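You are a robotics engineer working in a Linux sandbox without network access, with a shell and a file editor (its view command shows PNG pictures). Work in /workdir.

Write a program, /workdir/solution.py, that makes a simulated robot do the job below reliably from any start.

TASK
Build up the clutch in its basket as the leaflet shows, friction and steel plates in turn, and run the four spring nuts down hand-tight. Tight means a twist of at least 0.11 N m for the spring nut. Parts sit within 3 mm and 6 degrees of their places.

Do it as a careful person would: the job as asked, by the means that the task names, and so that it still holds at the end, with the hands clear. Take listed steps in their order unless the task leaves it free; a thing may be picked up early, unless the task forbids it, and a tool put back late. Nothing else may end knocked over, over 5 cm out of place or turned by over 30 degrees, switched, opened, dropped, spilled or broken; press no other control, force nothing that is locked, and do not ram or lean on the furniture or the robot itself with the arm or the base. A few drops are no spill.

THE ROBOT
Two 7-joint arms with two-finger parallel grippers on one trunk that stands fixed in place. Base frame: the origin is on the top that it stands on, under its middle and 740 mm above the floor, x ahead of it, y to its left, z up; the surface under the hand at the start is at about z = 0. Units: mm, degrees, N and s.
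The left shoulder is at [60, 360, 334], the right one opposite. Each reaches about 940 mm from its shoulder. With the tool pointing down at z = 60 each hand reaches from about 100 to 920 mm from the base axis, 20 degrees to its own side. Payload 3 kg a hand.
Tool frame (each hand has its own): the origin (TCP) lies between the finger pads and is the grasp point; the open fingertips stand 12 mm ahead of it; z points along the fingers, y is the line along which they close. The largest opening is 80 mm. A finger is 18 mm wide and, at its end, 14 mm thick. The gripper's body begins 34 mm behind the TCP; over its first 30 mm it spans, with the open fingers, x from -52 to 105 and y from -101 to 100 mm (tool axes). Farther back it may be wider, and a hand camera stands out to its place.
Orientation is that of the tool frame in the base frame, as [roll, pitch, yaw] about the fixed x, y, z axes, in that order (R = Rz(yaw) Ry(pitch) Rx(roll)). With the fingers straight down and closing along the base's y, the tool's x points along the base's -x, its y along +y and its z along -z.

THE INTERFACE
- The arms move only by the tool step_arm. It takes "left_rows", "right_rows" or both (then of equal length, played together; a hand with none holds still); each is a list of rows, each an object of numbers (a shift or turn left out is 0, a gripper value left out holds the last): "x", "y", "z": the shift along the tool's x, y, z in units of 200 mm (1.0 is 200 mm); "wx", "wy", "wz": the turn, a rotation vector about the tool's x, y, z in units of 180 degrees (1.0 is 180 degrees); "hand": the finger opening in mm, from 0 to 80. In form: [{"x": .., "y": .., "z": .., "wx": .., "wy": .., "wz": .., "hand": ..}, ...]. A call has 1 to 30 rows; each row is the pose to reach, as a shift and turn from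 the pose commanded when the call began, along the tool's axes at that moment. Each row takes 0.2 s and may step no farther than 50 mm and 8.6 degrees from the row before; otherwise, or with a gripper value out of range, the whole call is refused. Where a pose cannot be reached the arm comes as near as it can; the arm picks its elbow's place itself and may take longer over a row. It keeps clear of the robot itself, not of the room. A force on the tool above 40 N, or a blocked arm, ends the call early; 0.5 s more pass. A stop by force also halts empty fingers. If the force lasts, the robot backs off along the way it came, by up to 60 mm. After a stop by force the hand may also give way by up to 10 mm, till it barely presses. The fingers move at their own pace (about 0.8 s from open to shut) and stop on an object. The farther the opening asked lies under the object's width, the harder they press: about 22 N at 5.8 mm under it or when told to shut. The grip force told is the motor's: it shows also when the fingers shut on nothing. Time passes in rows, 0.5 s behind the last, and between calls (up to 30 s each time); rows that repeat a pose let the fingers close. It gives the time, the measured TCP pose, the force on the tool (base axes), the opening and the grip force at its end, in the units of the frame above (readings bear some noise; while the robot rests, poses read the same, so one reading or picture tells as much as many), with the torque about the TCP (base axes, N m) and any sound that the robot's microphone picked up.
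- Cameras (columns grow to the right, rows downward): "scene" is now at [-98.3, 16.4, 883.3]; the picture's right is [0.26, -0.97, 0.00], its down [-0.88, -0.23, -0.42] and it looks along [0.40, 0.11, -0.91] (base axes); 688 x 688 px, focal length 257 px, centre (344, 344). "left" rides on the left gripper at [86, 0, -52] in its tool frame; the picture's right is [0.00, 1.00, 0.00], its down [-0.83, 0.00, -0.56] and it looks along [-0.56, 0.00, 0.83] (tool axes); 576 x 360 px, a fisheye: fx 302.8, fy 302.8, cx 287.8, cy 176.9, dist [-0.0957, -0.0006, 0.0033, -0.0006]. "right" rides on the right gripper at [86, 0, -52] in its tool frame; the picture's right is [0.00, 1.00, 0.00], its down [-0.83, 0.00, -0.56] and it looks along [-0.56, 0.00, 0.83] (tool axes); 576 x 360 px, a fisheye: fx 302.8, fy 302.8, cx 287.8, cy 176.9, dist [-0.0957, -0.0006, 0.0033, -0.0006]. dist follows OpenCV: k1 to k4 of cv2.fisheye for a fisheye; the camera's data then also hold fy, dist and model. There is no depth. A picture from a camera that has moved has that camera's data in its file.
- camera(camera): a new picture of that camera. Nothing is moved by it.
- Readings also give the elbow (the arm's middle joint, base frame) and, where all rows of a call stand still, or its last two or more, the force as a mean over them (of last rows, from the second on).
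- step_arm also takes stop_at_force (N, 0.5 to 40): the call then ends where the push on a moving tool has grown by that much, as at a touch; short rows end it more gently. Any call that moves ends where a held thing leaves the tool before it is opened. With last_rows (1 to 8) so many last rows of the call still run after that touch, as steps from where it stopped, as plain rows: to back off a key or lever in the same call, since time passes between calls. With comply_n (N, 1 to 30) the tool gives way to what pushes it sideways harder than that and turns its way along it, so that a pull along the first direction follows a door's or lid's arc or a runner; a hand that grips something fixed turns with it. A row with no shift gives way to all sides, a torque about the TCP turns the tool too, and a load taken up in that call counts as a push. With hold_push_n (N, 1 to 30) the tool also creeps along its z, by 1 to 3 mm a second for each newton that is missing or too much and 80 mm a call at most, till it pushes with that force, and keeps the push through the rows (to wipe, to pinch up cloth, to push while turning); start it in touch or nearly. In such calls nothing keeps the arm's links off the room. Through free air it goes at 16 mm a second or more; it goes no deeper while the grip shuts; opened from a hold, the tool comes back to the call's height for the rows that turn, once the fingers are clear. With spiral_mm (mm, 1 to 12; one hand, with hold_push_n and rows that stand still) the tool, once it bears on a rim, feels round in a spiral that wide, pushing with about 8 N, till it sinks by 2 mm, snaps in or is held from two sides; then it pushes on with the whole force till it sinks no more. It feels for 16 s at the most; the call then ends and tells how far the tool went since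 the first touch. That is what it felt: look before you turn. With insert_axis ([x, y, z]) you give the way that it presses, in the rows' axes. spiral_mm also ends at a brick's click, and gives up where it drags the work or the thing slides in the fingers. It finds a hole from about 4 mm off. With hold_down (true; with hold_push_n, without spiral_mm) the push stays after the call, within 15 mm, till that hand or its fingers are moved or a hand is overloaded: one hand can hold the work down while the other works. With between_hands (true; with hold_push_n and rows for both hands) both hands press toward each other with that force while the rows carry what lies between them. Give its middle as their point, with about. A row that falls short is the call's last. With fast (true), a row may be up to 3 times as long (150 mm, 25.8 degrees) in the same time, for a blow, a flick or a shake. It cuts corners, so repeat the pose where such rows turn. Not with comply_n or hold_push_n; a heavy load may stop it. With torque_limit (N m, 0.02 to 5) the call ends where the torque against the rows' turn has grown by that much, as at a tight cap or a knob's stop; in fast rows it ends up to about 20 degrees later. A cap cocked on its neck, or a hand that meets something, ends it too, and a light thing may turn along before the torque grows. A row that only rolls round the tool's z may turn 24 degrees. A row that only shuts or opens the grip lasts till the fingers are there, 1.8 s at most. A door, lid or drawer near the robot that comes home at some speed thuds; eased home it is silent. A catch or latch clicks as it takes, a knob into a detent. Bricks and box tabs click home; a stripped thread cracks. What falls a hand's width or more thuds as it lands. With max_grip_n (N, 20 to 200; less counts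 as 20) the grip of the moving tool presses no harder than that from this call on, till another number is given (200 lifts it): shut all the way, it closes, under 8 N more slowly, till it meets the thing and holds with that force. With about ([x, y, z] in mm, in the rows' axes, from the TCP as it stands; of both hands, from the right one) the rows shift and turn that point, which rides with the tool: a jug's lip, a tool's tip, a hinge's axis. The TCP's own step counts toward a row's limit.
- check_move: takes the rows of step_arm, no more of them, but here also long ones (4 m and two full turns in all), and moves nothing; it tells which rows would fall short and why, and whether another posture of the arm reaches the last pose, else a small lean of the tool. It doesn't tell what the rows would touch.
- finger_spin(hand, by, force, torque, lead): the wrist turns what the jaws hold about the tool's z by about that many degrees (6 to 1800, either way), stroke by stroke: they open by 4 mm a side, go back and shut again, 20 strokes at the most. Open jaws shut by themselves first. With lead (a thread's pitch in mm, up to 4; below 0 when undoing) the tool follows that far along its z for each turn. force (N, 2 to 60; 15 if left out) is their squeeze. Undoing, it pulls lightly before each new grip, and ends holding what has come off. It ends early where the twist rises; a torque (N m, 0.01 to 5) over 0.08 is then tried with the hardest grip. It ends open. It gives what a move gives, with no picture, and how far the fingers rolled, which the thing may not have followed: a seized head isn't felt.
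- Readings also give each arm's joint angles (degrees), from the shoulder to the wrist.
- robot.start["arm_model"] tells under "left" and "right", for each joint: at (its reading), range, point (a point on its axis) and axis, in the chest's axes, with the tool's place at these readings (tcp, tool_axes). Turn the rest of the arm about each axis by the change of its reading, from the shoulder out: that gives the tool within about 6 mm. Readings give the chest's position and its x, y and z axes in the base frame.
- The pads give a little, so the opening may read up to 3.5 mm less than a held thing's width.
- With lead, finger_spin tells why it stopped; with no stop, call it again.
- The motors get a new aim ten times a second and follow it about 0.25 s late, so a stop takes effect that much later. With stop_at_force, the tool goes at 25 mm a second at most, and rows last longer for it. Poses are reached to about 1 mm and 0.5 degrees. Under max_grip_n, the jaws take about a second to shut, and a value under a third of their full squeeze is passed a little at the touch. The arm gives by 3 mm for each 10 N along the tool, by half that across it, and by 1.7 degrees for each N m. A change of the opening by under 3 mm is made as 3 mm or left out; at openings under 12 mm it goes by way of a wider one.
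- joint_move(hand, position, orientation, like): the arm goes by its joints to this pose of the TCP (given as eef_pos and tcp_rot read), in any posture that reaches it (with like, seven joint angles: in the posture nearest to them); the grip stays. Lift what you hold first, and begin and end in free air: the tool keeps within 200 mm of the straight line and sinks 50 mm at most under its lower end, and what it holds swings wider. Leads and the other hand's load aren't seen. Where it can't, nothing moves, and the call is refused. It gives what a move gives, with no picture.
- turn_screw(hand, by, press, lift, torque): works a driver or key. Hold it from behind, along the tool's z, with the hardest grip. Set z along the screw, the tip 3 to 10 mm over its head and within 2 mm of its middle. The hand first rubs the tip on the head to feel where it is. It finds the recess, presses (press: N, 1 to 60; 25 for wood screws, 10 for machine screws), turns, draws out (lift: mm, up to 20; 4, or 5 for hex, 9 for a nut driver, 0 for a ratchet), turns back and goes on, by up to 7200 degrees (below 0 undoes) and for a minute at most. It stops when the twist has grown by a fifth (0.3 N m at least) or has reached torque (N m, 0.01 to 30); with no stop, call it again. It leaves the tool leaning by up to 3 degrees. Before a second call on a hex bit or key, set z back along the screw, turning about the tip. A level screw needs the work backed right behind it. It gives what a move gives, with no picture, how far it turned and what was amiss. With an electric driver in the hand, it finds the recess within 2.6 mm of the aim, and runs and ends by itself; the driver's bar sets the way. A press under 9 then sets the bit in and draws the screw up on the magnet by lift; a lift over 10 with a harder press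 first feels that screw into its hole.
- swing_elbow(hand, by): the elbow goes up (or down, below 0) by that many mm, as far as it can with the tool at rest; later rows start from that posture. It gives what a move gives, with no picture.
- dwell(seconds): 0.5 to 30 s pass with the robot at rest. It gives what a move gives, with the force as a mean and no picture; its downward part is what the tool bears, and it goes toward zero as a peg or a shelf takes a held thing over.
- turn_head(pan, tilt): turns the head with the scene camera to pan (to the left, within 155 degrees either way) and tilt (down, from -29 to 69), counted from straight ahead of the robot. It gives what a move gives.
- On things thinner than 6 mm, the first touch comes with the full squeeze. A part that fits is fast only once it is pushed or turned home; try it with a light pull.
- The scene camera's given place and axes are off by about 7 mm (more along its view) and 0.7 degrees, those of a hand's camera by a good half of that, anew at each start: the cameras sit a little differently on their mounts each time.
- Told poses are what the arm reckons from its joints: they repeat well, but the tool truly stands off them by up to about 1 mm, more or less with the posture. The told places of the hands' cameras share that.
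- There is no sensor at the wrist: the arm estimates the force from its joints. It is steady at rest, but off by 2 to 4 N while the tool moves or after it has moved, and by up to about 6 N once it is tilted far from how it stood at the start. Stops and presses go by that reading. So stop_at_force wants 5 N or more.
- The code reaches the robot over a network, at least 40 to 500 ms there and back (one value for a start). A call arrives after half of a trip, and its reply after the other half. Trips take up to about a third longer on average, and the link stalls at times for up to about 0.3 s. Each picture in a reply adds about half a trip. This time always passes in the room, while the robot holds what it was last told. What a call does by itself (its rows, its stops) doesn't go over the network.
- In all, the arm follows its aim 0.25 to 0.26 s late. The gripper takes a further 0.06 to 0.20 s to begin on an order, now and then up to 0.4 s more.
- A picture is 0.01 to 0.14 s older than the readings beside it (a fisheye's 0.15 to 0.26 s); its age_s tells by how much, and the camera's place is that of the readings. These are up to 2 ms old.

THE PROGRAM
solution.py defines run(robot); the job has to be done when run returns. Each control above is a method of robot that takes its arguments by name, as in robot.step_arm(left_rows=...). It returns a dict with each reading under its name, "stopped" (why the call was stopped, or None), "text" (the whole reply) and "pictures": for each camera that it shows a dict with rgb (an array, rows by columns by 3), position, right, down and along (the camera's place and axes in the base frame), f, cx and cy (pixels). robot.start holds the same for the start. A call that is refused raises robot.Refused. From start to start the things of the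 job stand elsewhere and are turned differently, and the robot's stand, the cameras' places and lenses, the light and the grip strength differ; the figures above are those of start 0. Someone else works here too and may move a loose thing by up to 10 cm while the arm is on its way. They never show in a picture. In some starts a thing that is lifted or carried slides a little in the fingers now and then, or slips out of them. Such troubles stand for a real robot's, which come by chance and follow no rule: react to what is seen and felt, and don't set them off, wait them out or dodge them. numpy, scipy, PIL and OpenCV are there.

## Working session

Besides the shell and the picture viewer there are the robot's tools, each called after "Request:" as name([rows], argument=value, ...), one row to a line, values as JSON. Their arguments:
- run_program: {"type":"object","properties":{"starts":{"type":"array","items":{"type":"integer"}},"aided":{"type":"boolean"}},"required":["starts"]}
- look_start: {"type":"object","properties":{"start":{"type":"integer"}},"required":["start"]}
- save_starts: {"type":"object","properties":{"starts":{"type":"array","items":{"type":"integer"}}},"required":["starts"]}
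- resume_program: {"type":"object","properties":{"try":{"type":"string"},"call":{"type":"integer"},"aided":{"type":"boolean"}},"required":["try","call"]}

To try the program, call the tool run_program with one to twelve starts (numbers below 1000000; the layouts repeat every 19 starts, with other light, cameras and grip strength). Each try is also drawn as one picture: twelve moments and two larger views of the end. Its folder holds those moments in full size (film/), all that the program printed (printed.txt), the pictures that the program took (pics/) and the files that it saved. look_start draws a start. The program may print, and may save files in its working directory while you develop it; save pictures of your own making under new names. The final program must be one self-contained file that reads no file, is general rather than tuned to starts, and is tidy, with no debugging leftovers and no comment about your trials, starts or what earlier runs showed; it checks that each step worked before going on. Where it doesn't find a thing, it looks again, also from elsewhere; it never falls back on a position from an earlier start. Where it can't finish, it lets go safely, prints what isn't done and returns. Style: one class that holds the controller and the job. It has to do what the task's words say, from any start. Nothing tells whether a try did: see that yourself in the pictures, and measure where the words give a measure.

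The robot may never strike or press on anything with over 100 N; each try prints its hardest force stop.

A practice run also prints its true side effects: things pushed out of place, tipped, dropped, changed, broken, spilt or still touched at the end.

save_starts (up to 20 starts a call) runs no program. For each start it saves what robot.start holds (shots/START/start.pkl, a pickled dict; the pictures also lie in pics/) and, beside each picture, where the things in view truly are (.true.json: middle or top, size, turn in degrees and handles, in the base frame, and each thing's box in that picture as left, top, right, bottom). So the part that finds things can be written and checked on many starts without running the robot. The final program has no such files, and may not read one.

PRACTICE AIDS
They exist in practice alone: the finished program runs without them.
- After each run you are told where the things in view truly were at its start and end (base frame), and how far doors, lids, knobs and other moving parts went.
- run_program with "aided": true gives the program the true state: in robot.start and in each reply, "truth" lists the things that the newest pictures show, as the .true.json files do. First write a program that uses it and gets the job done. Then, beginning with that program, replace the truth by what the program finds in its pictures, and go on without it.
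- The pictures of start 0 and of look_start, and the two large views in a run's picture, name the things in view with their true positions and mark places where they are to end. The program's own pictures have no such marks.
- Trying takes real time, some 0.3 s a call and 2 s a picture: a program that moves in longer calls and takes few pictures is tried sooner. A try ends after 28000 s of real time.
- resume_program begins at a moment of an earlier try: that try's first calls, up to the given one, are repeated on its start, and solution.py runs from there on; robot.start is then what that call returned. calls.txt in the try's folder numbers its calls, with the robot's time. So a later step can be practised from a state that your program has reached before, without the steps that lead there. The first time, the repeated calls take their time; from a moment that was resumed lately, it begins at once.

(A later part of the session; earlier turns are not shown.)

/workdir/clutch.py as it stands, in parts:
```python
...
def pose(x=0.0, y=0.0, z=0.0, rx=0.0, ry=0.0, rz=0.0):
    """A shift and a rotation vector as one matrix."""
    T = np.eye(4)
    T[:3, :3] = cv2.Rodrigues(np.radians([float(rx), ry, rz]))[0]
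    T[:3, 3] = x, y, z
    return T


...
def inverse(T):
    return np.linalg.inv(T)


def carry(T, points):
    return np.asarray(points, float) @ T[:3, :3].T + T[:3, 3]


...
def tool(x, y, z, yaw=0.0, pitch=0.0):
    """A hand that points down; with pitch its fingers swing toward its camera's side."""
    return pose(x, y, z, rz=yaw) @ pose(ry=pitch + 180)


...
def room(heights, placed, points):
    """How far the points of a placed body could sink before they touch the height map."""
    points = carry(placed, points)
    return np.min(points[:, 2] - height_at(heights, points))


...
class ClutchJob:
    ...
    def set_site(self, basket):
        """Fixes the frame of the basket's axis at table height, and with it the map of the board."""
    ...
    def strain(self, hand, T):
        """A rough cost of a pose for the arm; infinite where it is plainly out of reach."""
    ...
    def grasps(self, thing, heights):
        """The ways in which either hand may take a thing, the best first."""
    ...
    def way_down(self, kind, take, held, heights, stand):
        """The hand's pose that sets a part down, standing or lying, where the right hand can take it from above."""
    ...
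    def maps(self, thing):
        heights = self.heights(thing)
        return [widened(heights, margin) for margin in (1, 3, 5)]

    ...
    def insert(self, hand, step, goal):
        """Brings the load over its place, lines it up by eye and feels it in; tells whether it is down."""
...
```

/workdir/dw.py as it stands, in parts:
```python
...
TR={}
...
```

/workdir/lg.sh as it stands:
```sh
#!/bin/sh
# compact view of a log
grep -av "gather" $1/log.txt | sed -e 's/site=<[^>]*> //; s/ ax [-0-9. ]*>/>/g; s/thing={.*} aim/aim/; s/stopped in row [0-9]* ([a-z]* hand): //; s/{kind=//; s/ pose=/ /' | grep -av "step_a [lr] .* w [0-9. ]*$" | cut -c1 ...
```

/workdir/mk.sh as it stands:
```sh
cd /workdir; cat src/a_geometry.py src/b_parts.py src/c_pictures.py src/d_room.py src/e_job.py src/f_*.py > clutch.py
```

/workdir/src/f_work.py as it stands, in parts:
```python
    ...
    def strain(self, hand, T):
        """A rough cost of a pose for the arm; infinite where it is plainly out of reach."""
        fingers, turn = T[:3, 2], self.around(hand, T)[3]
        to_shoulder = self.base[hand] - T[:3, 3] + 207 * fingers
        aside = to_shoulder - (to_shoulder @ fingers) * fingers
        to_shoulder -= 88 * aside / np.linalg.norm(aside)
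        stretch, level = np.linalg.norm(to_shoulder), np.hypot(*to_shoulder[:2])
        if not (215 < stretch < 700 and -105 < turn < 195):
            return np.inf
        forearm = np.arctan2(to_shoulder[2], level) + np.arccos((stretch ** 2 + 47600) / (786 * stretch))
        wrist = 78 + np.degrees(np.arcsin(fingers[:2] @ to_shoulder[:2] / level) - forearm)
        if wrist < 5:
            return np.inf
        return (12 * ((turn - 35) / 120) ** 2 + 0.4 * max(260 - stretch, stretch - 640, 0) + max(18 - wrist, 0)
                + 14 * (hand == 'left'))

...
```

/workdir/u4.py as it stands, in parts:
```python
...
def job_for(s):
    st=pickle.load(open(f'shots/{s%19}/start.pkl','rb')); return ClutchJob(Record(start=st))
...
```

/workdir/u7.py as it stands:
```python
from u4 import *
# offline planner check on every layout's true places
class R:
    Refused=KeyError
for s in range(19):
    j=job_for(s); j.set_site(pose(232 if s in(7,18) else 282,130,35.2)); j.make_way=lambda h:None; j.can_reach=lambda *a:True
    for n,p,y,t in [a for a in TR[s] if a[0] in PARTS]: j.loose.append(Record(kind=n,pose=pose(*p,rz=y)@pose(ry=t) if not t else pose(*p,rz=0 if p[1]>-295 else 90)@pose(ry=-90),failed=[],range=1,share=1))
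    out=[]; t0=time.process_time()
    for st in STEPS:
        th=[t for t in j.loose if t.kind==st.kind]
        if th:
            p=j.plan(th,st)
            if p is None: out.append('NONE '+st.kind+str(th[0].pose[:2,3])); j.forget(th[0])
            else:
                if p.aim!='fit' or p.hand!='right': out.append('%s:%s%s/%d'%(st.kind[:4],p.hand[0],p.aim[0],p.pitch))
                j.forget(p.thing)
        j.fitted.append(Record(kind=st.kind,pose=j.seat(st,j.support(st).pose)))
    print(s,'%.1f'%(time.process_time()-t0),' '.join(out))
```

View /workdir/start0/pics/000_scene.png

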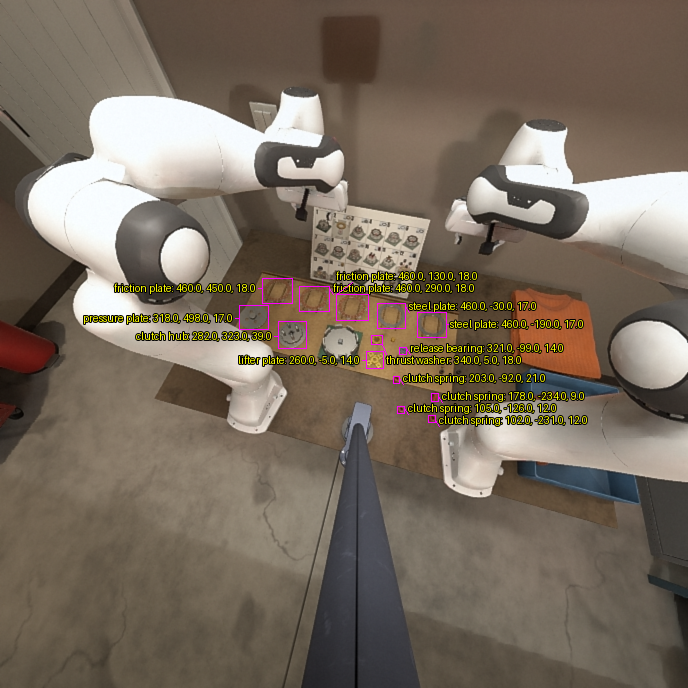

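```bash
cd /workdir; cat kin.py; cat solution.py; cat runs/023_start0/log.txt | cut -c1-300 | head -60; cat runs/023_start0/printed.txt | cut -c1-400 | head -60
```

```text
import numpy as np
from scipy.spatial.transform import Rotation as Rot
def rotm(axis,a):
    x,y,z=axis; K=np.array([[0,-z,y],[z,0,-x],[-y,x,0]]); return np.eye(3)+np.sin(a)*K+(1-np.cos(a))*K@K
class Arm:
    def __init__(s,st,h):
        m=st['arm_model'][h]; c=np.array(st['chest position'])
        s.at=np.array(m['at']); s.rng=np.array(m['range']); s.pt=np.array(m['point'])+c; s.ax=np.array(m['axis']); s.ax/=np.linalg.norm(s.ax,axis=1,keepdims=True)
        s.tcp=np.array(m['tcp'])+c; u,_,vt=np.linalg.svd(np.array(m['tool_axes']).T); s.R=u@vt
    def fk(s,q):
        R=np.eye(3); t=np.zeros(3); P=[];A=[]
        for i in range(7):
            P.append(R@s.pt[i]+t); A.append(R@s.ax[i])
            Ri=rotm(s.ax[i],np.radians(q[i]-s.at[i])); t=t+R@(s.pt[i]-Ri@s.pt[i]); R=R@Ri
        return R@s.tcp+t,R@s.R,np.array(P),np.array(A)
    def ik(s,p,R,q0,pref,w=np.array([1,.3,1,0,1,.3,.1]),iters=80):
        q=np.array(q0,float)
        for it in range(iters):
            pp,RR,P,A=s.fk(q)
            e=np.r_[(p-pp)/300,Rot.from_matrix(R@RR.T).as_rotvec()]
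            J=np.vstack([np.cross(A,pp-P).T/300,A.T])
            Ji=J.T@np.linalg.inv(J@J.T+1e-4*np.eye(6))
            g=np.radians(w*(pref-q))
            g+=np.radians(np.clip(s.rng[:,0]+12-q,0,None)-np.clip(q-s.rng[:,1]+12,0,None))*np.array([8,8,8,20,8,8,8])*.5
            dq=Ji@e+(np.eye(7)-Ji@J)@g*(0.3 if it<iters-10 else 0)
            dq*=min(1,0.3/max(abs(dq).max(),1e-9))
            q=np.clip(q+np.degrees(dq),s.rng[:,0]+2,s.rng[:,1]-2)
        pp,RR,_,_=s.fk(q)
        return q,np.linalg.norm(p-pp)+300*np.linalg.norm(Rot.from_matrix(R@RR.T).as_rotvec())

def angle_about(axis,u,v):
    u=u-axis*(axis@u); v=v-axis*(axis@v)
    return np.arctan2(axis@np.cross(u,v),u@v)
def two_turns(a1,a2,u,v):
    """angles (t1,t2) with rot(a1,t1) rot(a2,t2) u = v"""
    c=a1@a2; al=(c*(a2@u)-a1@v)/(c*c-1); be=(c*(a1@v)-a2@u)/(c*c-1); n=np.cross(a1,a2)
    g2=(u@u-al*al-be*be-2*al*be*c)/(n@n)
    if g2<0: return []
    out=[]
    for g in (np.sqrt(g2),-np.sqrt(g2)):
        m=al*a1+be*a2+g*n; out.append((angle_about(a1,m,v),angle_about(a2,u,m)))
    return out
def solutions(s,p,R,q7s):
    S,E,W=s.pt[0],s.pt[3],s.pt[4]; out=[]
    for q7 in q7s:
        R7=rotm(s.ax[6],np.radians(q7-s.at[6])); R6=R@s.R.T@R7.T
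        w=p+R6@(W-s.pt[6]-R7@(s.tcp-s.pt[6]))
        u,v=W-E,S-E; c=(u@u+v@v-np.sum((w-S)**2))/2/np.linalg.norm(u)/np.linalg.norm(v)
        if abs(c)>1: continue
        t0=angle_about(s.ax[3],u,v); t4=t0-np.sign(t0)*np.arccos(c); R4=rotm(s.ax[3],t4)
        for t5,t6 in two_turns(s.ax[4],s.ax[5],R6.T@(S-w),R4.T@(S-E)+E-W):
            R3=R6@(R4@rotm(s.ax[4],t5)@rotm(s.ax[5],t6)).T
            for t1,t2 in two_turns(s.ax[0],s.ax[1],s.ax[2],R3@s.ax[2]):
                M=(rotm(s.ax[0],t1)@rotm(s.ax[1],t2)).T@R3
                t3=angle_about(s.ax[2],s.ax[3],M@s.ax[3])
                q=s.at+np.degrees([t1,t2,t3,t4,t5,t6,0]); mid=s.rng.mean(1)
                q=(q-mid+180)%360-180+mid; q[6]=q7
                if np.all(q>s.rng[:,0]) and np.all(q<s.rng[:,1]): out.append(q)
    return out
import sys; sys.path.insert(0,'/workdir')
import devrun
from devrun import *
def hook(j):
    def st(h,tag):
        s=j.state; log(tag,h[0],'t%.0f'%j.robot.t,np.round(j.around(h,j.told(h))).astype(int),np.round(s[h+'_joint angles']).astype(int),np.round(s[h+'_elbow']).astype(int))
    def unwind(h):
        T=j.told(h); a=j.around(h,T)
        try: j.state=j.robot.joint_move(hand=h,position=j.state[h+'_eef_pos'],orientation=j.state[h+'_tcp_rot'],like=[-a[1],0,0,130,0,60,-a[3]])
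        except j.robot.Refused as e: log(e)
        j.aim[h]=j.told(h); st(h,'  joint')
    def swing(h):
        j.state=j.robot.swing_elbow(hand=h,by=200); j.aim[h]=j.told(h); st(h,'  swing')
    h='right'; st(h,'start'); st('left','start')
    seq=[tool(460,130,80,90),tool(282,130,130,90),tool(460,450,80,90),tool(282,130,130,135),tool(300,-200,80,30),tool(282,130,130,45),tool(430,-110,80,30,-28),tool(433,-182,60,90,52),tool(200,-92,80,60),tool(282,130,130,135)]
    for T in seq: j.travel(h,T); st(h,'go')
    j.park(h); st(h,'park'); swing(h); unwind(h)
    for T in seq: j.travel(h,T); st(h,'go'); swing(h)
    j.park(h); st(h,'park'); unwind(h)
    h='left'
    for T in [tool(318,498,80,87),tool(282,130,130,0),tool(272,-246,80,-30),tool(282,130,130,-45),tool(105,-126,80,-45),tool(378,-110,80,-30)]: j.travel(h,T); st(h,'go'); st('right','   other')
    swing(h); j.park(h); st(h,'park'); unwind(h)
def run(robot): devrun.run(robot,resume='017_start0/job_66.pkl',hook=hook)
start r t0 [537  66 135  70   0] [  5  33  61 127 -43  44 -40] [ 260 -272  577]
start l t0 [416  35 400 -35   0] [-44 -26   8 135   4  71 -38] [ 22 306 654]
go r t142 [633  51  80  39   0] [ 13  45  41 106 -41  45 -14] [ 309 -248  513]
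go r t145 [538  66 130  25   0] [ 12  28  53 128 -36  40   0] [ 235 -255  589]
   #69 t148 step_a r [410.6, 365.5, 93.8] F [1.1, -1.1, -0.4] M [0.33, -0.16, 0.21] w 77.7 0.1   {'right hand out of reach, approached as far as the arm can': 'row 9 (row 9: the arm is stretched; short by 6.0 mm and 0.0 degrees)'}
go r t148 [806  64  94  26   0] [ 56  82  35  25 -35  78 -20] [203 -67 314]
go r t151 [538  66 129  70   0] [ 16  26  49 128 -33  39 -47] [ 224 -249  594]
go r t156 [288  34  80  -4   0] [-21  -6  66 174  34  10 -19] [  89 -291  652]
go r t160 [538  66 130 -21   0] [ 12  28  52 128 -36  40  45] [ 236 -255  589]
go r t164 [447  34  80  -4 -28] [ -14   22   37  142 -131   10  118] [ 245 -354  603]
go r t168 [413  25  60  64  52] [  2  36  39 126 -57  83  -8] [ 297 -301  551]
go r t172 [302  62  80  -2   0] [-48   6 101 171 -30  11  23] [ 131 -318  650]
go r t175 [538  66 130  69   0] [  6  34  60 127 -44  44 -40] [ 262 -269  574]
park r t182 [401 -13 349  13   0] [-135   43  130  141  -33   73   15] [ -20 -530  601]
   #78 t183 swing_ r [450.8, -450.1, 349.0] F [0.6, 1.2, 0.8] M [-0.07, -0.01, 0.1] w 77.7 0.1   {'right hand out of reach, approached as far as the arm can': 'row 1'}
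  swing r t183 [401 -13 349  13   0] [-156   32  147  142  -18   66    2] [ -20 -445  639]
   #79 t189 joint_ r [450.7, -450.5, 349.1] F [0.0, 0.4, 1.7] M [0.07, 0.08, 0.21] w 77.7 0.0   
  joint r t189 [401 -13 349  13   0] [ -8 -26  -4 143  -2  64 -12] [  -8 -356  653]
go r t195 [631  51  78  39   0] [ 32  37  19 108 -19  38 -27] [ 259 -202  539]
   #81 t196 swing_ r [458.2, 129.7, 78.1] F [0.9, 0.1, -0.6] M [0.0, -0.1, 0.24] w 77.7 0.0   {'right hand out of reach, approached as far as the arm can': 'row 1'}
  swing r t196 [631  51  78  39   0] [ 46  35   5 108  -5  37 -36] [ 229 -176  545]
go r t199 [537  66 130  25   0] [ 54  17  11 130  -6  34 -21] [ 146 -213  613]
   #83 t200 swing_ r [282.0, 129.1, 130.1] F [0.6, 0.5, 0.2] M [-0.11, -0.17, 0.25] w 77.7 0.1   {'right hand out of reach, approached as far as the arm can': 'row 1'}
  swing r t200 [537  66 130  25   0] [ 54  17  11 130  -6  34 -21] [ 146 -213  613]
   #84 t203 step_a r [410.4, 366.0, 92.3] F [0.0, -0.6, -0.8] M [-0.08, -0.21, 0.32] w 77.7 0.1   {'right hand out of reach, approached as far as the arm can': 'row 9 (row 9: the arm is stretched; short by 6.0 mm and 0.0 degrees)'}
go r t203 [806  64  92  26   0] [ 63  80   7  24  -7  76 -25] [201 -67 311]
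   #85 t204 swing_ r [410.4, 365.9, 92.5] F [-0.6, -0.6, 0.6] M [-0.05, -0.15, 0.29] w 77.7 0.0   {'right hand out of reach, approached as far as the arm can': 'row 1'}
  swing r t204 [806  64  92  26   0] [ 62  77   6  29  -6  74 -24] [203 -67 326]
go r t207 [537  66 130  69   0] [ 50  17  15 130  -8  34 -64] [ 152 -215  612]
   #87 t208 swing_ r [282.1, 129.5, 129.9] F [0.5, 0.4, 0.7] M [-0.11, -0.06, 0.4] w 77.7 0.1   {'right hand out of reach, approached as far as the arm can': 'row 1'}
  swing r t208 [537  66 130  70   0] [ 50  17  15 130  -8  34 -64] [ 153 -215  612]
go r t214 [288  34  80  -4   0] [ 89  -6 -66 174 -34  10  26] [ 135 -362  652]
   #89 t215 swing_ r [299.2, -199.8, 80.1] F [1.5, 0.4, 1.2] M [-0.09, 0.07, 0.16] w 77.7 0.0   {'right hand out of reach, approached as far as the arm can': 'row 1'}
  swing r t215 [288  34  80  -4   0] [ 89  -6 -66 174 -34  10  26] [ 135 -362  652]
go r t219 [538  66 130 -21   0] [111  24 -45 128  29  38   1] [  48 -169  598]
   #91 t220 swing_ r [283.3, 130.0, 130.0] F [0.5, 1.7, 1.7] M [-0.23, -0.15, 0.21] w 77.7 0.1   {'right hand out of reach, approached as far as the arm can': 'row 1'}
  swing r t220 [538  65 130 -20   0] [103  21 -37 129  22  36   5] [  68 -177  604]
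go r t223 [445  34  80  -4 -28] [ 19  21  21 159  23 -28 -16] [ 225 -272  601]
   #93 t224 swing_ r [429.0, -110.5, 80.5] F [-1.2, 1.9, 1.3] M [-0.24, -0.17, 0.07] w 77.7 0.1   {'right hand out of reach, approached as far as the arm can': 'row 1'}
  swing r t224 [445  34  80  -4 -28] [ 19  21  21 159  23 -28 -16] [ 225 -272  601]
go r t229 [414  25  60  64  52] [ 54  29 -14 129 -34  65 -23] [ 207 -191  571]
   #95 t230 swing_ r [433.6, -182.2, 60.1] F [-0.3, -0.9, 0.3] M [-0.03, -0.01, 0.21] w 77.7 0.1   {'right hand out of reach, approached as far as the arm can': 'row 1'}
  swing r t230 [414  25  60  64  52] [ 54  29 -14 129 -34  65 -23] [ 207 -191  571]
go r t233 [302  63  80  -3   0] [ 58  -2   4 172   1  10   2] [  92 -296  653]
   #97 t234 swing_ r [199.7, -91.5, 79.5] F [0.5, -1.0, 1.1] M [0.09, 0.04, 0.22] w 77.7 0.0   {'right hand out of reach, approached as far as the arm can': 'row 1'}
  swing r t234 [302  62  80  -3   0] [ 58  -2   4 172   1  10   2] [  92 -296  653]
go r t238 [537  66 132  70   0] [ 57  17   9 130  -5  33 -66] [ 142 -212  613]
   #99 t239 swing_ r [281.2, 129.7, 131.6] F [0.0, 0.7, 0.9] M [-0.08, -0.21, 0.21] w 77.7 0.1   {'right hand out of reach, approached as far as the arm can': 'row 1'}
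  swing r t239 [537  66 132  69   0] [ 57  17   9 130  -5  33 -66] [ 142 -212  613]
park r t245 [400 -13 349  13   0] [ 10 -29 -20 143 -11  64  -4] [ -18 -402  648]
   #101 t247 joint_ r [449.3, -450.2, 348.9] F [0.7, -0.4, 0.4] M [0.03, 0.07, 0.24] w 77.7 0.0   
  joint r t247 [400 -13 349  13   0] [ -8 -27  -4 143  -2  63 -12] [ -10 -356  653]
go l t251 [293  28  80  59   0] [-76  -4  54 174  21   9  45] [131 367 653]
   other r t251 [400 -13 349  13   0] [ -8 -27  -4 143  -2  63 -11] [ -10 -356  653]
go l t255 [320 -46 128  46   0] [ -8 -23  66 168  45  30  16] [-23 273 638]
   other r t255 [400 -13 349  13   0] [ -8 -27  -4 143  -2  63 -11] [ -10 -356  653]
go l t260 [642 -71  79  41   0] [ 39  43  34 104 -34  43  62] [237 157 519]
   other r t260 [400 -13 349  13   0] [ -8 -27  -4 143  -2  63 -11] [ -10 -356  653]
go l t264 [321 -46 131   1   0] [  5 -18  49 169  31  26 -20] [ 10 302 652]
   other r t264 [400 -13 349  13   0] [ -8 -27  -4 143  -2  63 -11] [ -10 -356  653]
fitted 2 calls 112 t 278 cpu 1 mem 143
```

```bash
cd /workdir; sh lg.sh runs/019_start0 230 | head -120
```

```text
== step 3 friction plate call 66 t 0 cpu 1
   plan  -> {pose=<458.4 132.9 24.5 yaw 90.0 tilt 0.0> yaw=89.98 pitch=0 width=57 opening=42 cost=0.01 hand=right aim=fit goal=<282.7 129.9 57.8 yaw 90.1 tilt 0.0>}
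   seen view69 friction plate <460.73 129.41 17.94 yaw 0.1 lean 0.1> share=0.56 range=135.13}
      truth friction plate [460.0, 130.0, 18.0] -90.0 0
   lower right -> 0.01
   measure_hold  -> <0.2 -0.9 7.3 yaw 90.0 tilt 0.3>
   pick  -> True
   lower right -> 0.23
   sight view78 moved [ 0.01  0.09 -0.41  0.04  0.05 -0.05] {support=<282.71 130.29 34.81 yaw 0.2 lean 0.0> <283.53 130.02 78.10 yaw 0.2 lean 0.3> share=0.55 shares=[0.55 0.39]}
      truth friction plate [283.0, 131.0, 78.0] -90.0 0
   #80 t163 step_a r [282.2, 130.7, 76.9] F [0.2, 0.3, 3.6] M [0.02, -0.2, 0.33] w 56.7 0.1  FORCE 
   lower right -> 5.40
   #81 t181 step_a r [281.8, 129.5, 74.1] F [1.5, 2.3, 7.8] M [0.1, -0.33, 0.28] w 56.7 0.0   {'the right tool went since the first touch': [-0.5, -0.7, -1.5]}
   sight view84 moved [ 0.35 -2.66  1.36  0.06 -0.03  1.23] {support=<282.89 129.05 34.90 yaw 1.6 lean 0.0> <283.06 127.63 52.16 yaw 1.4 lean 0.1> share=0.50 shares=[0.5  0.37]}
      truth friction plate [282.0, 129.0, 52.0] -89.0 0
   install right -> True
== step 4 steel plate call 96 t 206 cpu 2
   plan  -> {pose=<459.8 -28.8 24.5 yaw 89.6 tilt 0.0> yaw=89.61 pitch=0 width=51.70 opening=37.00 cost=0.19 hand=right aim=fit goal=<282.5 130.0 60.7 yaw 90.6 tilt 0.2>}
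   seen view99 steel plate <460.92 -30.61 16.68 yaw 0.1 lean 0.0> share=0.70 range=136.54}
      truth steel plate [460.0, -30.0, 17.0] -90.0 0
   lower right -> -0.14
   measure_hold  -> <0.6 -0.8 7.3 yaw 89.8 tilt 0.0>
   pick  -> True
   lower right -> 0.16
   sight view108 moved [ 0.06 -0.15 -0.08  0.16  0.06 -0.22] {support=<282.56 129.75 74.63 yaw -1.0 lean 0.2> <283.51 129.45 77.87 yaw 0.6 lean 0.2> share=0.57 shares=[0.57 0.28 0.36]}
      truth steel plate [283.0, 130.0, 78.0] -89.0 0
   #110 t234 step_a r [281.7, 130.1, 74.1] F [1.0, -1.3, 0.8] M [0.02, -0.06, 0.35] w 51.6 0.0  FORCE 
   lower right -> 2.60
   sight view113 moved [ 0.76 -1.38  0.59  0.4   0.29 -2.57] {support=<282.65 129.56 74.47 yaw -1.2 lean 0.2> <283.16 128.07 53.89 yaw -0.3 lean 0.5> share=0.46 shares=[0.46 0.29 0.37]}
      truth steel plate [282.0, 129.0, 54.0] -90.0 0
   install right -> True
== step 5 friction plate call 125 t 261 cpu 2
   plan  -> {pose=<460.5 449.3 24.5 yaw 89.9 tilt 0.0> yaw=89.90 pitch=0 width=57 opening=42 cost=9.50 hand=left aim=fit goal=<282.8 129.9 62.2 yaw 0.1 tilt 0.5>}
   seen view130 friction plate <460.41 448.97 17.39 yaw -0.2 lean 0.2> share=0.50 range=140.62}
      truth friction plate [460.0, 450.0, 18.0] -90.0 0
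   lower left -> 0.15
   measure_hold  -> <0.2 -1.0 6.8 yaw 89.5 tilt 0.6>
   pick  -> True
   lower left -> -0.20
   sight view139 moved [ 0.5   0.77  0.12  0.15  0.21 -0.27] {support=<282.33 129.11 34.81 yaw 1.4 lean 0.0> <282.65 129.91 78.00 yaw -89.7 lean 1.1> share=0.60 shares=[0.6  0.32]}
      truth friction plate [283.0, 130.0, 78.0] -180.0 1
   #141 t298 step_a l [281.2, 129.6, 73.9] F [0.6, 1.7, 6.0] M [0.09, 0.26, 0.05] w 56.7 0.0  FORCE 
   lower left -> 2.40
   sight view144 moved [-0.75  0.48  0.47  0.09 -0.17  0.11] {support=<282.17 129.24 34.56 yaw 1.5 lean 0.0> <281.58 129.59 56.27 yaw 1.5 lean 0.2> share=0.57 shares=[0.57 0.36]}
      truth friction plate [282.0, 130.0, 56.0] -178.0 0
   install left -> True
== step 6 steel plate call 144 t 302 cpu 3
   plan  -> {pose=<460.8 -189.3 24.8 yaw 89.9 tilt 0.0> yaw=89.88 pitch=0 width=51.70 opening=37.00 cost=0.84 hand=right aim=fit goal=<282.5 129.9 65.7 yaw 90.6 tilt 0.2>}
   seen view148 steel plate <460.79 -190.48 16.80 yaw 0.2 lean 0.0> share=0.73 range=137.61}
      truth steel plate [460.0, -190.0, 17.0] -90.0 0
   lower right -> 0.45
   measure_hold  -> <0.1 -0.9 8.0 yaw 90.5 tilt 0.3>
   pick  -> True
   lower right -> -0.96
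   sight view157 moved [ 0.01 -0.24 -0.19  0.11  0.11  0.13] {support=<282.82 129.98 74.55 yaw -0.5 lean 0.2> <282.92 129.83 76.36 yaw 0.3 lean 0.2> share=0.59 shares=[0.59 0.28 0.37]}
      truth steel plate [282.0, 131.0, 77.0] -90.0 0
   #159 t335 step_a r [282.1, 129.6, 74.3] F [-0.6, -1.9, 3.0] M [0.14, -0.05, 0.12] w 51.6 0.0  FORCE 
   lower right -> 2.80
   sight view162 moved [-0.17 -1.49  0.37  0.15  0.17 -2.56] {support=<282.62 129.62 74.58 yaw -0.8 lean 0.2> <282.29 127.88 58.67 yaw -0.3 lean 0.2> share=0.46 shares=[0.46 0.3  0.38]}
      truth steel plate [282.0, 129.0, 58.0] -91.0 0
   install right -> True
== step 7 friction plate call 162 t 339 cpu 4
   plan  -> {pose=<459.0 291.1 24.4 yaw 90.0 tilt 0.0> yaw=89.99 pitch=0 width=57 opening=42 cost=11.50 hand=left aim=fit goal=<282.7 129.9 67.4 yaw 0.1 tilt 0.3>}
   seen view166 friction plate <460.22 289.09 17.35 yaw -0.1 lean 0.4> share=0.55 range=140.33}
      truth friction plate [460.0, 290.0, 18.0] -90.0 0
   lower left -> -0.06
   measure_hold  -> <0.4 -0.9 6.8 yaw 89.9 tilt 0.3>
   pick  -> True
   lower left -> 0.56
   sight view175 moved [ 0.64  0.52 -0.14  0.12  0.12 -0.04] {support=<282.59 129.27 34.66 yaw 1.5 lean 0.0> <282.80 129.94 78.84 yaw -89.9 lean 0.6> share=0.58 shares=[0.58 0.29]}
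      truth friction plate [283.0, 130.0, 79.0] -180.0 0
   #177 t373 step_a l [281.8, 129.4, 74.7] F [1.7, -0.2, -0.5] M [-0.03, 0.27, 0.02] w 56.7 0.1  FORCE 
   lower left -> 3.20
   sight view180 moved [-0.23 -0.01 -0.07  0.05  0.01 -0.04] {support=<282.32 129.22 34.62 yaw 1.6 lean 0.0> <282.35 129.25 60.73 yaw 1.4 lean 0.0> share=0.65 shares=[0.65 0.34]}
      truth friction plate [283.0, 129.0, 61.0] -179.0 0
   install left -> True
== step 8 pressure plate call 180 t 377 cpu 4
   plan  -> {pose=<318.2 497.9 27.0 yaw 86.8 tilt 0.0> yaw=86.84 pitch=0 width=26.40 opening=42.00 cost=25.37 hand=left aim=fit goal=<282.5 129.9 79.7 yaw 0.6 tilt 0.6>}
   seen view183 pressure plate <318.47 497.05 16.79 yaw 86.9 lean 0.2> share=0.53 range=143.29}
      truth pressure plate [318.0, 498.0, 17.0] 87.0 0
   lower left -> 0.02
   measure_hold  -> <-0.4 -0.7 10.1 yaw 0.0 tilt 0.4>
   pick  -> True
   lower left -> -0.59
   sight view192 moved [ 0.2   0.46 -0.2   0.2   0.04 -0.07] {support=<281.91 129.39 73.86 yaw 1.9 lean 0.2> <283.35 129.33 114.48 yaw 0.6 lean 0.8> share=0.51 shares=[0.51 0.22 0.3 ]}
      truth pressure plate [284.0, 130.0, 115.0] 1.0 1
   #194 t404 step_a l [280.8, 129.3, 80.0] F [1.5, -1.1, 0.6] M [0.24, 0.17, 0.22] w 26.4 22.5  FORCE 
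   lower left -> 1.59
   sight view197 moved [ 0.48 -0.21 -0.55  0.25 -0.51 -0.28] {support=<282.88 128.99 74.27 yaw 0.2 lean 0.2> <282.12 129.10 69.55 yaw 1.7 lean 0.6> share=0.50 shares=[0.5  0.26 0.34]}
      truth pressure plate [282.0, 129.0, 70.0] 2.0 0
   #204 t420 step_a l [283.1, 129.9, 135.0] F [1.9, 0.1, -0.5] M [-0.05, 0.2, -0.08] w 80.1 0.1   {'left hand out of reach, approached as far as the arm can': 'row 7 (row 7: joint 7 at its end (1 is at the shoulder); short by 0.0 
   install left -> True
== step 9 spring call 210 t 436 cpu 5
   #211 check {'left hand would fall short': "row 3, 4, 5, 6 (row 3: the arm would meet the robot's body; short by 59.0 mm and 11.0 degrees; another posture of the arm reaches the last pose)"}
   plan  -> {pose=<105.4 -126.5 26.4 yaw -44.6 tilt 0.0> yaw=315.38 pitch=0 width=17.30 opening=31.00 cost=8.02 hand=left aim=fit goal=<300.6 148.5 92.7 yaw -44.9 tilt 0.4>}
   seen view215 spring <104.51 -125.93 11.33 yaw -1.8 lean 0.6> share=0.67 range=146.98}
      truth spring [105.0, -126.0, 12.0] -68.0 0
   lower left -> 0.45
   measure_hold  -> <-0.6 -0.0 15.4 yaw -42.7 tilt 1.5>
   pick  -> True
   lower left -> -0.04
   sight view224 moved [0.4  0.25 0.18 0.1  0.05 0.02] {support=<282.44 128.98 74.20 yaw 0.3 lean 0.2> <301.77 148.06 119.01 yaw -2.1 lean 1.4> share=0.51 shares=[0.51 0.35 0.44]}
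      truth spring [301.0, 148.0, 120.0] -68.0 1
   lower left -> 0.69
   sight view229 moved [-0.03 -0.84 -0.39 -0.96 -1.45 -0.15] {support=<282.51 128.80 74.05 yaw 0.2 lean 0.2> <299.87 147.57 77.91 yaw 1.8 lean 1.7> share=0.74 shares=[0.74 0.35 0.45]}
      truth spring [300.0, 147.0, 78.0] -68.0 0
   install left -> True
== step 10 spring call 229 t 471 cpu 6
   #230 check {'left hand would fall short': "row 3, 4, 5, 6 (row 3: the arm would meet the robot's body; short by 72.0 mm and 0.0 degrees; another posture of the arm reaches the last pose)"}
   plan  -> {pose=<202.7 -92.0 35.0 yaw -32.2 tilt 0.0> yaw=327.85 pitch=0 width=17.30 opening=31.00 cost=8.02 hand=left aim=fit goal=<264.4 111.3 92.7 yaw -44.9 tilt 0.3>}
   seen view233 spring <203.10 -91.77 20.61 yaw -2.4 lean 0.4> share=0.65 range=146.99}
      truth spring [203.0, -92.0, 21.0] -116.0 0
   lower left -> -0.15
   measure_hold  -> <-0.9 -0.1 15.2 yaw -29.3 tilt 0.7>
   pick  -> True
   lower left -> 0.65
   sight view242 moved [ 0.41 -0.14 -0.02 -0.2   0.03  0.  ] {support=<282.66 128.89 74.51 yaw 0.1 lean 0.2> <265.41 111.19 120.01 yaw -15.5 lean 0.6> share=0.52 shares=[0.52 0.3  0.44]}
      truth spring [265.0, 112.0, 121.0] -128.0 0
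   lower left -> 0.70
   sight view247 moved [ 0.33  0.65 -1.06 -0.9  -1.11 -0.18] {support=<282.92 129.22 74.43 yaw 0.2 lean 0.2> <264.65 110.90 77.24 yaw 2.0 lean 1.4> share=0.67 shares=[0.67 0.27 0.43]}
```

```bash
cd /workdir; cat > u8.py <<'E'
from u4 import *
s=7
j=job_for(s); j.set_site(pose(232,130,35.2)); j.make_way=lambda h:None; j.can_reach=lambda *a:True
for n,p,y,t in [a for a in TR[s] if a[0] in PARTS and not (a[0]=='friction plate' and a[1][1]<400)]: j.loose.append(Record(kind=n,pose=pose(*p,rz=y),failed=[],range=1,share=1))
th=[t for t in j.loose if t.kind=='friction plate'][0]
H=j.maps(th)
for take in j.grasps(th,H)[:5]:
    held=inverse(take.pose)@th.pose
    print(take.hand,take.cost,take.yaw,j.way_down(th.kind,take,held,H[2],True))
for x,y in RACKS:
    p=carry(j.site,[x,y,0]); print(p,j.strain('right',tool(*p)),[ (y,round(room(H[2],tool(p[0],p[1],24.5,y),take.body),1)) for y in (0,30,60,90)])
E
python u8.py
```

```text
Traceback (most recent call last):
  File "/workdir/u8.py", line 11, in <module>
    p=carry(j.site,[x,y,0]); print(p,j.strain('right',tool(*p)),[ (y,round(room(H[2],tool(p[0],p[1],24.5,y),take.body),1)) for y in (0,30,60,90)])
                                                                                                            ^^^^
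NameError: name 'take' is not defined
```

```bash
cd /workdir; python - <<'E'
import re
p='src/f_work.py'; s=open(p).read()
s=s.replace("        if wrist < 5:\n","        if wrist < -10:\n")
open(p,'w').write(s)
E
sh mk.sh; python u7.py; grep "pressure" all_truth.txt | cut -c1-60
```

```text
0 1.8 fric:lf/0 pres:lf/0 spri:lf/0 spri:lf/0 spri:rs/47 nut:rs/18 bear:lf/0
1 2.4 fric:lf/0 pres:ls/18 spri:lf/0 spri:lf/0 spri:lf/0
2 2.1 fric:lf/0 pres:ls/40 spri:lf/0 spri:lf/0 spri:lf/0 nut:ls/0
3 2.2 fric:lf/0 pres:ls/40 spri:lf/0 spri:lf/0 spri:lf/0
4 1.9 fric:lf/0 pres:lf/0 spri:lf/0 spri:lf/0 spri:rs/47 nut:ls/0
5 2.4 fric:lf/0 pres:ls/30 spri:lf/0 spri:lf/0 spri:lf/0 pin:lf/0
6 2.6 fric:lf/0 pres:ls/30 spri:lf/0 spri:lf/0 spri:rs/30 spri:lf/0 nut:rl/-20 pin:lf/0
7 2.4 fric:ls/0 pres:ls/30 spri:rs/18 spri:rs/18 spri:ls/0 spri:lf/0 nut:ls/0
8 2.5 fric:lf/0 pres:ls/18 spri:lf/0 spri:lf/0 spri:lf/0 nut:rs/30
9 2.0 fric:lf/0 pres:lf/0 spri:lf/0 spri:lf/0 spri:ls/0 spri:rs/47 nut:rs/18 pin:lf/0
10 2.6 fric:lf/0 pres:ls/18 spri:lf/0 spri:lf/0 spri:lf/0 nut:rs/18 bear:lf/0
11 1.6 fric:lf/0 pres:ls/30 spri:lf/0 spri:lf/0 spri:rs/47 spri:rs/47 nut:ll/0 bear:lf/0
12 2.3 fric:lf/0 pres:ls/30 spri:lf/0 spri:lf/0 spri:lf/0
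13 2.5 fric:lf/0 pres:rs/18 spri:lf/0 spri:lf/0 spri:lf/0 nut:ls/0 pin:lf/0
14 2.3 fric:lf/0 pres:lf/0 spri:lf/0 spri:lf/0 spri:rs/18 spri:lf/0 nut:rs/18 pin:lf/0
15 2.6 fric:lf/0 pres:ls/30 spri:lf/0 spri:lf/0 spri:rs/18 spri:lf/0 nut:rs/18 nut:ls/0
16 2.5 fric:lf/0 pres:ls/40 spri:lf/0 spri:lf/0 spri:rs/30 spri:lf/0
17 1.5 fric:lf/0 pres:ls/40 spri:lf/0 spri:lf/0 spri:rs/47 spri:rs/47 nut:rs/18 pin:lf/0
18 1.7 fric:ls/0 pres:ls/40 spri:ls/0 spri:rs/47 spri:ll/0 nut:ls/0 pin:rs/18
    pressure plate [318.0, 498.0, 17.0] [111.0, 111.0, 16.0]
    pressure plate [277.0, 512.0, 17.0] [111.0, 111.0, 16.0]
    pressure plate [258.0, 446.0, 17.0] [111.0, 111.0, 16.0]
    pressure plate [238.0, 463.0, 17.0] [111.0, 111.0, 16.0]
    pressure plate [323.0, 498.0, 17.0] [111.0, 111.0, 16.0]
    pressure plate [248.0, 525.0, 17.0] [111.0, 111.0, 16.0]
    pressure plate [262.0, 510.0, 17.0] [111.0, 111.0, 16.0]
    pressure plate [265.0, 451.0, 17.0] [111.0, 111.0, 16.0]
    pressure plate [307.0, 470.0, 17.0] [111.0, 111.0, 16.0]
    pressure plate [278.0, 540.0, 17.0] [111.0, 111.0, 16.0]
    pressure plate [266.0, 536.0, 17.0] [111.0, 111.0, 16.0]
    pressure plate [252.0, 491.0, 17.0] [111.0, 111.0, 16.0]
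    pressure plate [222.0, 516.0, 17.0] [111.0, 111.0, 16.0]
    pressure plate [226.0, 439.0, 17.0] [111.0, 111.0, 16.0]
    pressure plate [286.0, 525.0, 17.0] [111.0, 111.0, 16.0]
    pressure plate [279.0, 496.0, 17.0] [111.0, 111.0, 16.0]
    pressure plate [207.0, 433.0, 17.0] [111.0, 111.0, 16.0]
    pressure plate [226.0, 464.0, 17.0] [111.0, 111.0, 16.0]
    pressure plate [217.0, 504.0, 17.0] [111.0, 111.0, 16.0]
```

```bash
cd /workdir; cat > solution.py <<'E'
import sys; sys.path.insert(0,'/workdir')
import devrun
def run(robot): devrun.run(robot)
E
```

```text
(no output)
```

Request:
run_program(starts=[0,3,7,11], aided=true)

```text
start 0: the program ran to its end; ended at 1684 s after 511 calls; force stops 2, the hardest at 40 N; side effects: none; picture: runs/024_start0/film.png
truly, at the start (base frame, mm): thrust washer middle [340.0, 5.0, 18.0], turned -90.0 degrees; clutch hub middle [282.0, 323.0, 39.0], turned 170.0 degrees; friction plate middle [460.0, 450.0, 18.0], turned -90.0 degrees; steel plate middle [460.0, -30.0, 17.0], turned -90.0 degrees; friction plate middle [460.0, 290.0, 18.0], turned -90.0 degrees; steel plate middle [460.0, -190.0, 17.0], turned -90.0 degrees; friction plate middle [460.0, 130.0, 18.0], turned -90.0 degrees; pressure plate middle [318.0, 498.0, 17.0], turned 87.0 degrees; lifter plate middle [260.0, -5.0, 14.0], turned -90.0 degrees; clutch spring middle [203.0, -92.0, 21.0], turned -116.0 degrees; clutch spring middle [102.0, -231.0, 12.0], turned -36.0 degrees; clutch spring middle [178.0, -234.0, 9.0], turned 90.0 degrees; clutch spring middle [105.0, -126.0, 12.0], turned -68.0 degrees; release bearing middle [321.0, -99.0, 14.0], turned -180.0 degrees; push pin middle [352.0, -55.0, 18.0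], turned -16.0 degrees; spring nut middle [309.0, -243.0, 17.0], turned -23.0 degrees
truly, at the end (base frame, mm): friction plate middle [283.0, 130.0, 61.0], turned -90.0 degrees; friction plate middle [283.0, 130.0, 56.0], turned -90.0 degrees; friction plate middle [283.0, 130.0, 51.0], turned -90.0 degrees; pressure plate middle [283.0, 131.0, 70.0], turned 0.0 degrees; lifter plate middle [283.0, 130.0, 95.0], turned -1.0 degrees; clutch spring middle [264.0, 113.0, 78.0], turned -56.0 degrees; clutch spring middle [264.0, 149.0, 78.0], turned 21.0 degrees; clutch spring middle [301.0, 148.0, 78.0], turned 7.0 degrees; release bearing middle [283.0, 130.0, 100.0], turned 166.0 degrees; spring nut middle [301.0, 148.0, 102.0], turned 88.0 degrees; spring nut middle [264.0, 112.0, 102.0], turned -172.0 degrees; spring nut middle [265.0, 149.0, 102.0], turned -63.0 degrees; spring nut middle [301.0, 112.0, 102.0], turned 18.0 degrees; folded work t-shirt middle [554.0, -639.0, 29.0], turned -89.0 degrees; folded work t-shirt middle [571.0, -634.0, 9.0], turned -91.0 degrees; orange work t-shirt middle [182.0, -643.0, 48.0], its own corners (two of the hem, then the upper outer ends) [[182.0, -515.0, 14.0], [207.0, -651.0, 6.0], [60.0, -540.0, 5.0], [247.0, -564.0, 5.0]], the middle of its top edge [153.0, -772.0, 9.0], 13% lying open
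The clutch is built up and its nuts are tight.
fitted 19 calls 511 t 1684 cpu 30 mem 246

start 3: the program ran to its end; ended at 766 s after 344 calls; force stops 0; side effects: none; picture: runs/024_start3/film.png
truly, at the start (base frame, mm): thrust washer middle [340.0, 5.0, 18.0], turned -90.0 degrees; clutch hub middle [232.0, 284.0, 39.0], turned 159.0 degrees; friction plate middle [460.0, 450.0, 18.0], turned -90.0 degrees; steel plate middle [460.0, -30.0, 17.0], turned -90.0 degrees; friction plate middle [460.0, 290.0, 18.0], turned -90.0 degrees; steel plate middle [460.0, -190.0, 17.0], turned -90.0 degrees; friction plate middle [460.0, 130.0, 18.0], turned -90.0 degrees; pressure plate middle [238.0, 463.0, 17.0], turned -137.0 degrees; lifter plate middle [260.0, -5.0, 14.0], turned -90.0 degrees; clutch spring middle [226.0, -288.0, 21.0], turned 122.0 degrees; clutch spring middle [173.0, -103.0, 12.0], turned 105.0 degrees; clutch spring middle [90.0, -135.0, 12.0], turned 24.0 degrees; clutch spring middle [215.0, -216.0, 21.0], turned 6.0 degrees; release bearing middle [372.0, -130.0, 14.0], turned 72.0 degrees; push pin middle [327.0, -102.0, 18.0], turned -36.0 degrees; spring nut middle [261.0, -107.0, 17.0], turned 116.0 degrees
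truly, at the end (base frame, mm): clutch hub middle [282.0, 130.0, 76.0], turned 180.0 degrees; friction plate middle [282.0, 130.0, 56.0], turned -90.0 degrees; friction plate middle [282.0, 130.0, 51.0], turned -90.0 degrees; friction plate middle [282.0, 130.0, 61.0], turned -90.0 degrees; pressure plate middle [283.0, 130.0, 70.0], turned 180.0 degrees; lifter plate middle [282.0, 130.0, 95.0], turned -91.0 degrees; clutch spring middle [301.0, 149.0, 78.0], turned -177.0 degrees; clutch spring middle [265.0, 149.0, 78.0], turned 134.0 degrees; clutch spring middle [263.0, 112.0, 78.0], turned 66.0 degrees; release bearing middle [372.0, -130.0, 14.0], turned 72.0 degrees; push pin middle [327.0, -102.0, 18.0], turned -36.0 degrees; spring nut middle [261.0, -107.0, 17.0], turned 116.0 degrees; spring nut middle [264.0, -244.0, 17.0], turned 95.0 degrees; spring nut middle [241.0, -149.0, 17.0], turned 160.0 degrees; spring nut middle [110.0, -231.0, 8.0], turned -92.0 degrees; folded work t-shirt middle [554.0, -639.0, 29.0], turned -89.0 degrees
Not finished: no lifter is to be found. Still to fit: lifter, nut, nut, nut, nut, bearing, pin
fitted 12 calls 344 t 766 cpu 24 mem 248

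start 7: the program ran to its end; ended at 1566 s after 469 calls; force stops 1, the hardest at 40 N; side effects: none; picture: runs/024_start7/film.png
truly, at the start (base frame, mm): thrust washer middle [290.0, 5.0, 18.0], turned -90.0 degrees; clutch hub middle [232.0, 295.0, 39.0], turned -90.0 degrees; friction plate middle [410.0, 450.0, 18.0], turned -90.0 degrees; steel plate middle [410.0, -30.0, 17.0], turned -90.0 degrees; friction plate middle [410.0, 290.0, 18.0], turned -90.0 degrees; steel plate middle [410.0, -190.0, 17.0], turned -90.0 degrees; friction plate middle [410.0, 130.0, 18.0], turned -90.0 degrees; pressure plate middle [265.0, 451.0, 17.0], turned 0.0 degrees; lifter plate middle [210.0, -5.0, 14.0], turned -90.0 degrees; clutch spring middle [107.0, -97.0, 12.0], turned 65.0 degrees; clutch spring middle [199.0, -136.0, 21.0], turned -17.0 degrees; clutch spring middle [241.0, -167.0, 21.0], turned -136.0 degrees; clutch spring middle [140.0, -196.0, 12.0], turned -175.0 degrees; release bearing middle [293.0, -122.0, 14.0], turned -36.0 degrees; push pin middle [221.0, -67.0, 18.0], turned -166.0 degrees; spring nut middle [99.0, -171.0, 8.0], turned -146.0 degrees
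truly, at the end (base frame, mm): friction plate middle [232.0, 130.0, 61.0], turned -91.0 degrees; friction plate middle [232.0, 130.0, 56.0], turned -91.0 degrees; friction plate middle [232.0, 130.0, 51.0], turned -91.0 degrees; pressure plate middle [232.0, 130.0, 70.0], turned -91.0 degrees; lifter plate middle [232.0, 130.0, 95.0], turned -1.0 degrees; release bearing middle [293.0, -122.0, 14.0], turned -36.0 degrees; push pin middle [221.0, -67.0, 18.0], turned -167.0 degrees; spring nut middle [214.0, 112.0, 102.0], turned -111.0 degrees; spring nut middle [129.0, -243.0, 8.0], turned 90.0 degrees; spring nut middle [251.0, 148.0, 102.0], turned 13.0 degrees; spring nut middle [215.0, 149.0, 102.0], turned 106.0 degrees; folded work t-shirt middle [504.0, -639.0, 29.0], turned -89.0 degrees; folded work t-shirt middle [521.0, -634.0, 9.0], turned -91.0 degrees
Not finished: no nut can be taken. Still to fit: nut, bearing, pin
fitted 16 calls 469 t 1553 cpu 31 mem 246

start 11: the program ran to its end; ended at 1798 s after 599 calls; force stops 1, the hardest at 40 N; side effects: none; picture: runs/024_start11/film.png
truly, at the start (base frame, mm): thrust washer middle [340.0, 5.0, 18.0], turned -90.0 degrees; clutch hub middle [256.0, 296.0, 39.0], turned 45.0 degrees; friction plate middle [460.0, 450.0, 18.0], turned -90.0 degrees; steel plate middle [460.0, -30.0, 17.0], turned -90.0 degrees; friction plate middle [460.0, 290.0, 18.0], turned -90.0 degrees; steel plate middle [460.0, -190.0, 17.0], turned -90.0 degrees; friction plate middle [460.0, 130.0, 18.0], turned -90.0 degrees; pressure plate middle [252.0, 491.0, 17.0], turned 149.0 degrees; lifter plate middle [260.0, -5.0, 14.0], turned -90.0 degrees; clutch spring middle [247.0,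 -130.0, 21.0], turned 149.0 degrees; clutch spring middle [214.0, -315.0, 9.0], turned 1.0 degrees; clutch spring middle [179.0, -175.0, 9.0], turned -90.0 degrees; clutch spring middle [258.0, -306.0, 12.0], turned -140.0 degrees; release bearing middle [351.0, -127.0, 14.0], turned 149.0 degrees; push pin middle [353.0, -71.0, 18.0], turned 178.0 degrees; spring nut middle [304.0, -307.0, 8.0], turned -179.0 degrees
truly, at the end (base frame, mm): friction plate middle [283.0, 130.0, 56.0], turned -89.0 degrees; friction plate middle [282.0, 130.0, 51.0], turned -90.0 degrees; friction plate middle [282.0, 130.0, 61.0], turned -89.0 degrees; pressure plate middle [283.0, 131.0, 70.0], turned -1.0 degrees; lifter plate middle [283.0, 132.0, 95.0], turned -1.0 degrees; release bearing middle [297.0, -178.0, 14.0], turned 142.0 degrees; push pin middle [353.0, -71.0, 18.0], turned 178.0 degrees; spring nut middle [304.0, -307.0, 8.0], turned -179.0 degrees; spring nut middle [264.0, 112.0, 102.0], turned 83.0 degrees; spring nut middle [301.0, 148.0, 102.0], turned -57.0 degrees; spring nut middle [265.0, 149.0, 102.0], turned -8.0 degrees; folded work t-shirt middle [554.0, -639.0, 29.0], turned -89.0 degrees; folded work t-shirt middle [571.0, -634.0, 9.0], turned -91.0 degrees; orange work t-shirt middle [182.0, -643.0, 48.0], its own corners (two of the hem, then the upper outer ends) [[181.0, -515.0, 14.0], [207.0, -651.0, 6.0], [60.0, -540.0, 5.0], [247.0, -564.0, 5.0]], the middle of its top edge [153.0, -772.0, 9.0], 13% lying open
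Not finished: the nut could not be fitted. Still to fit: nut, bearing, pin
fitted 16 calls 599 t 1798 cpu 45 mem 243
```

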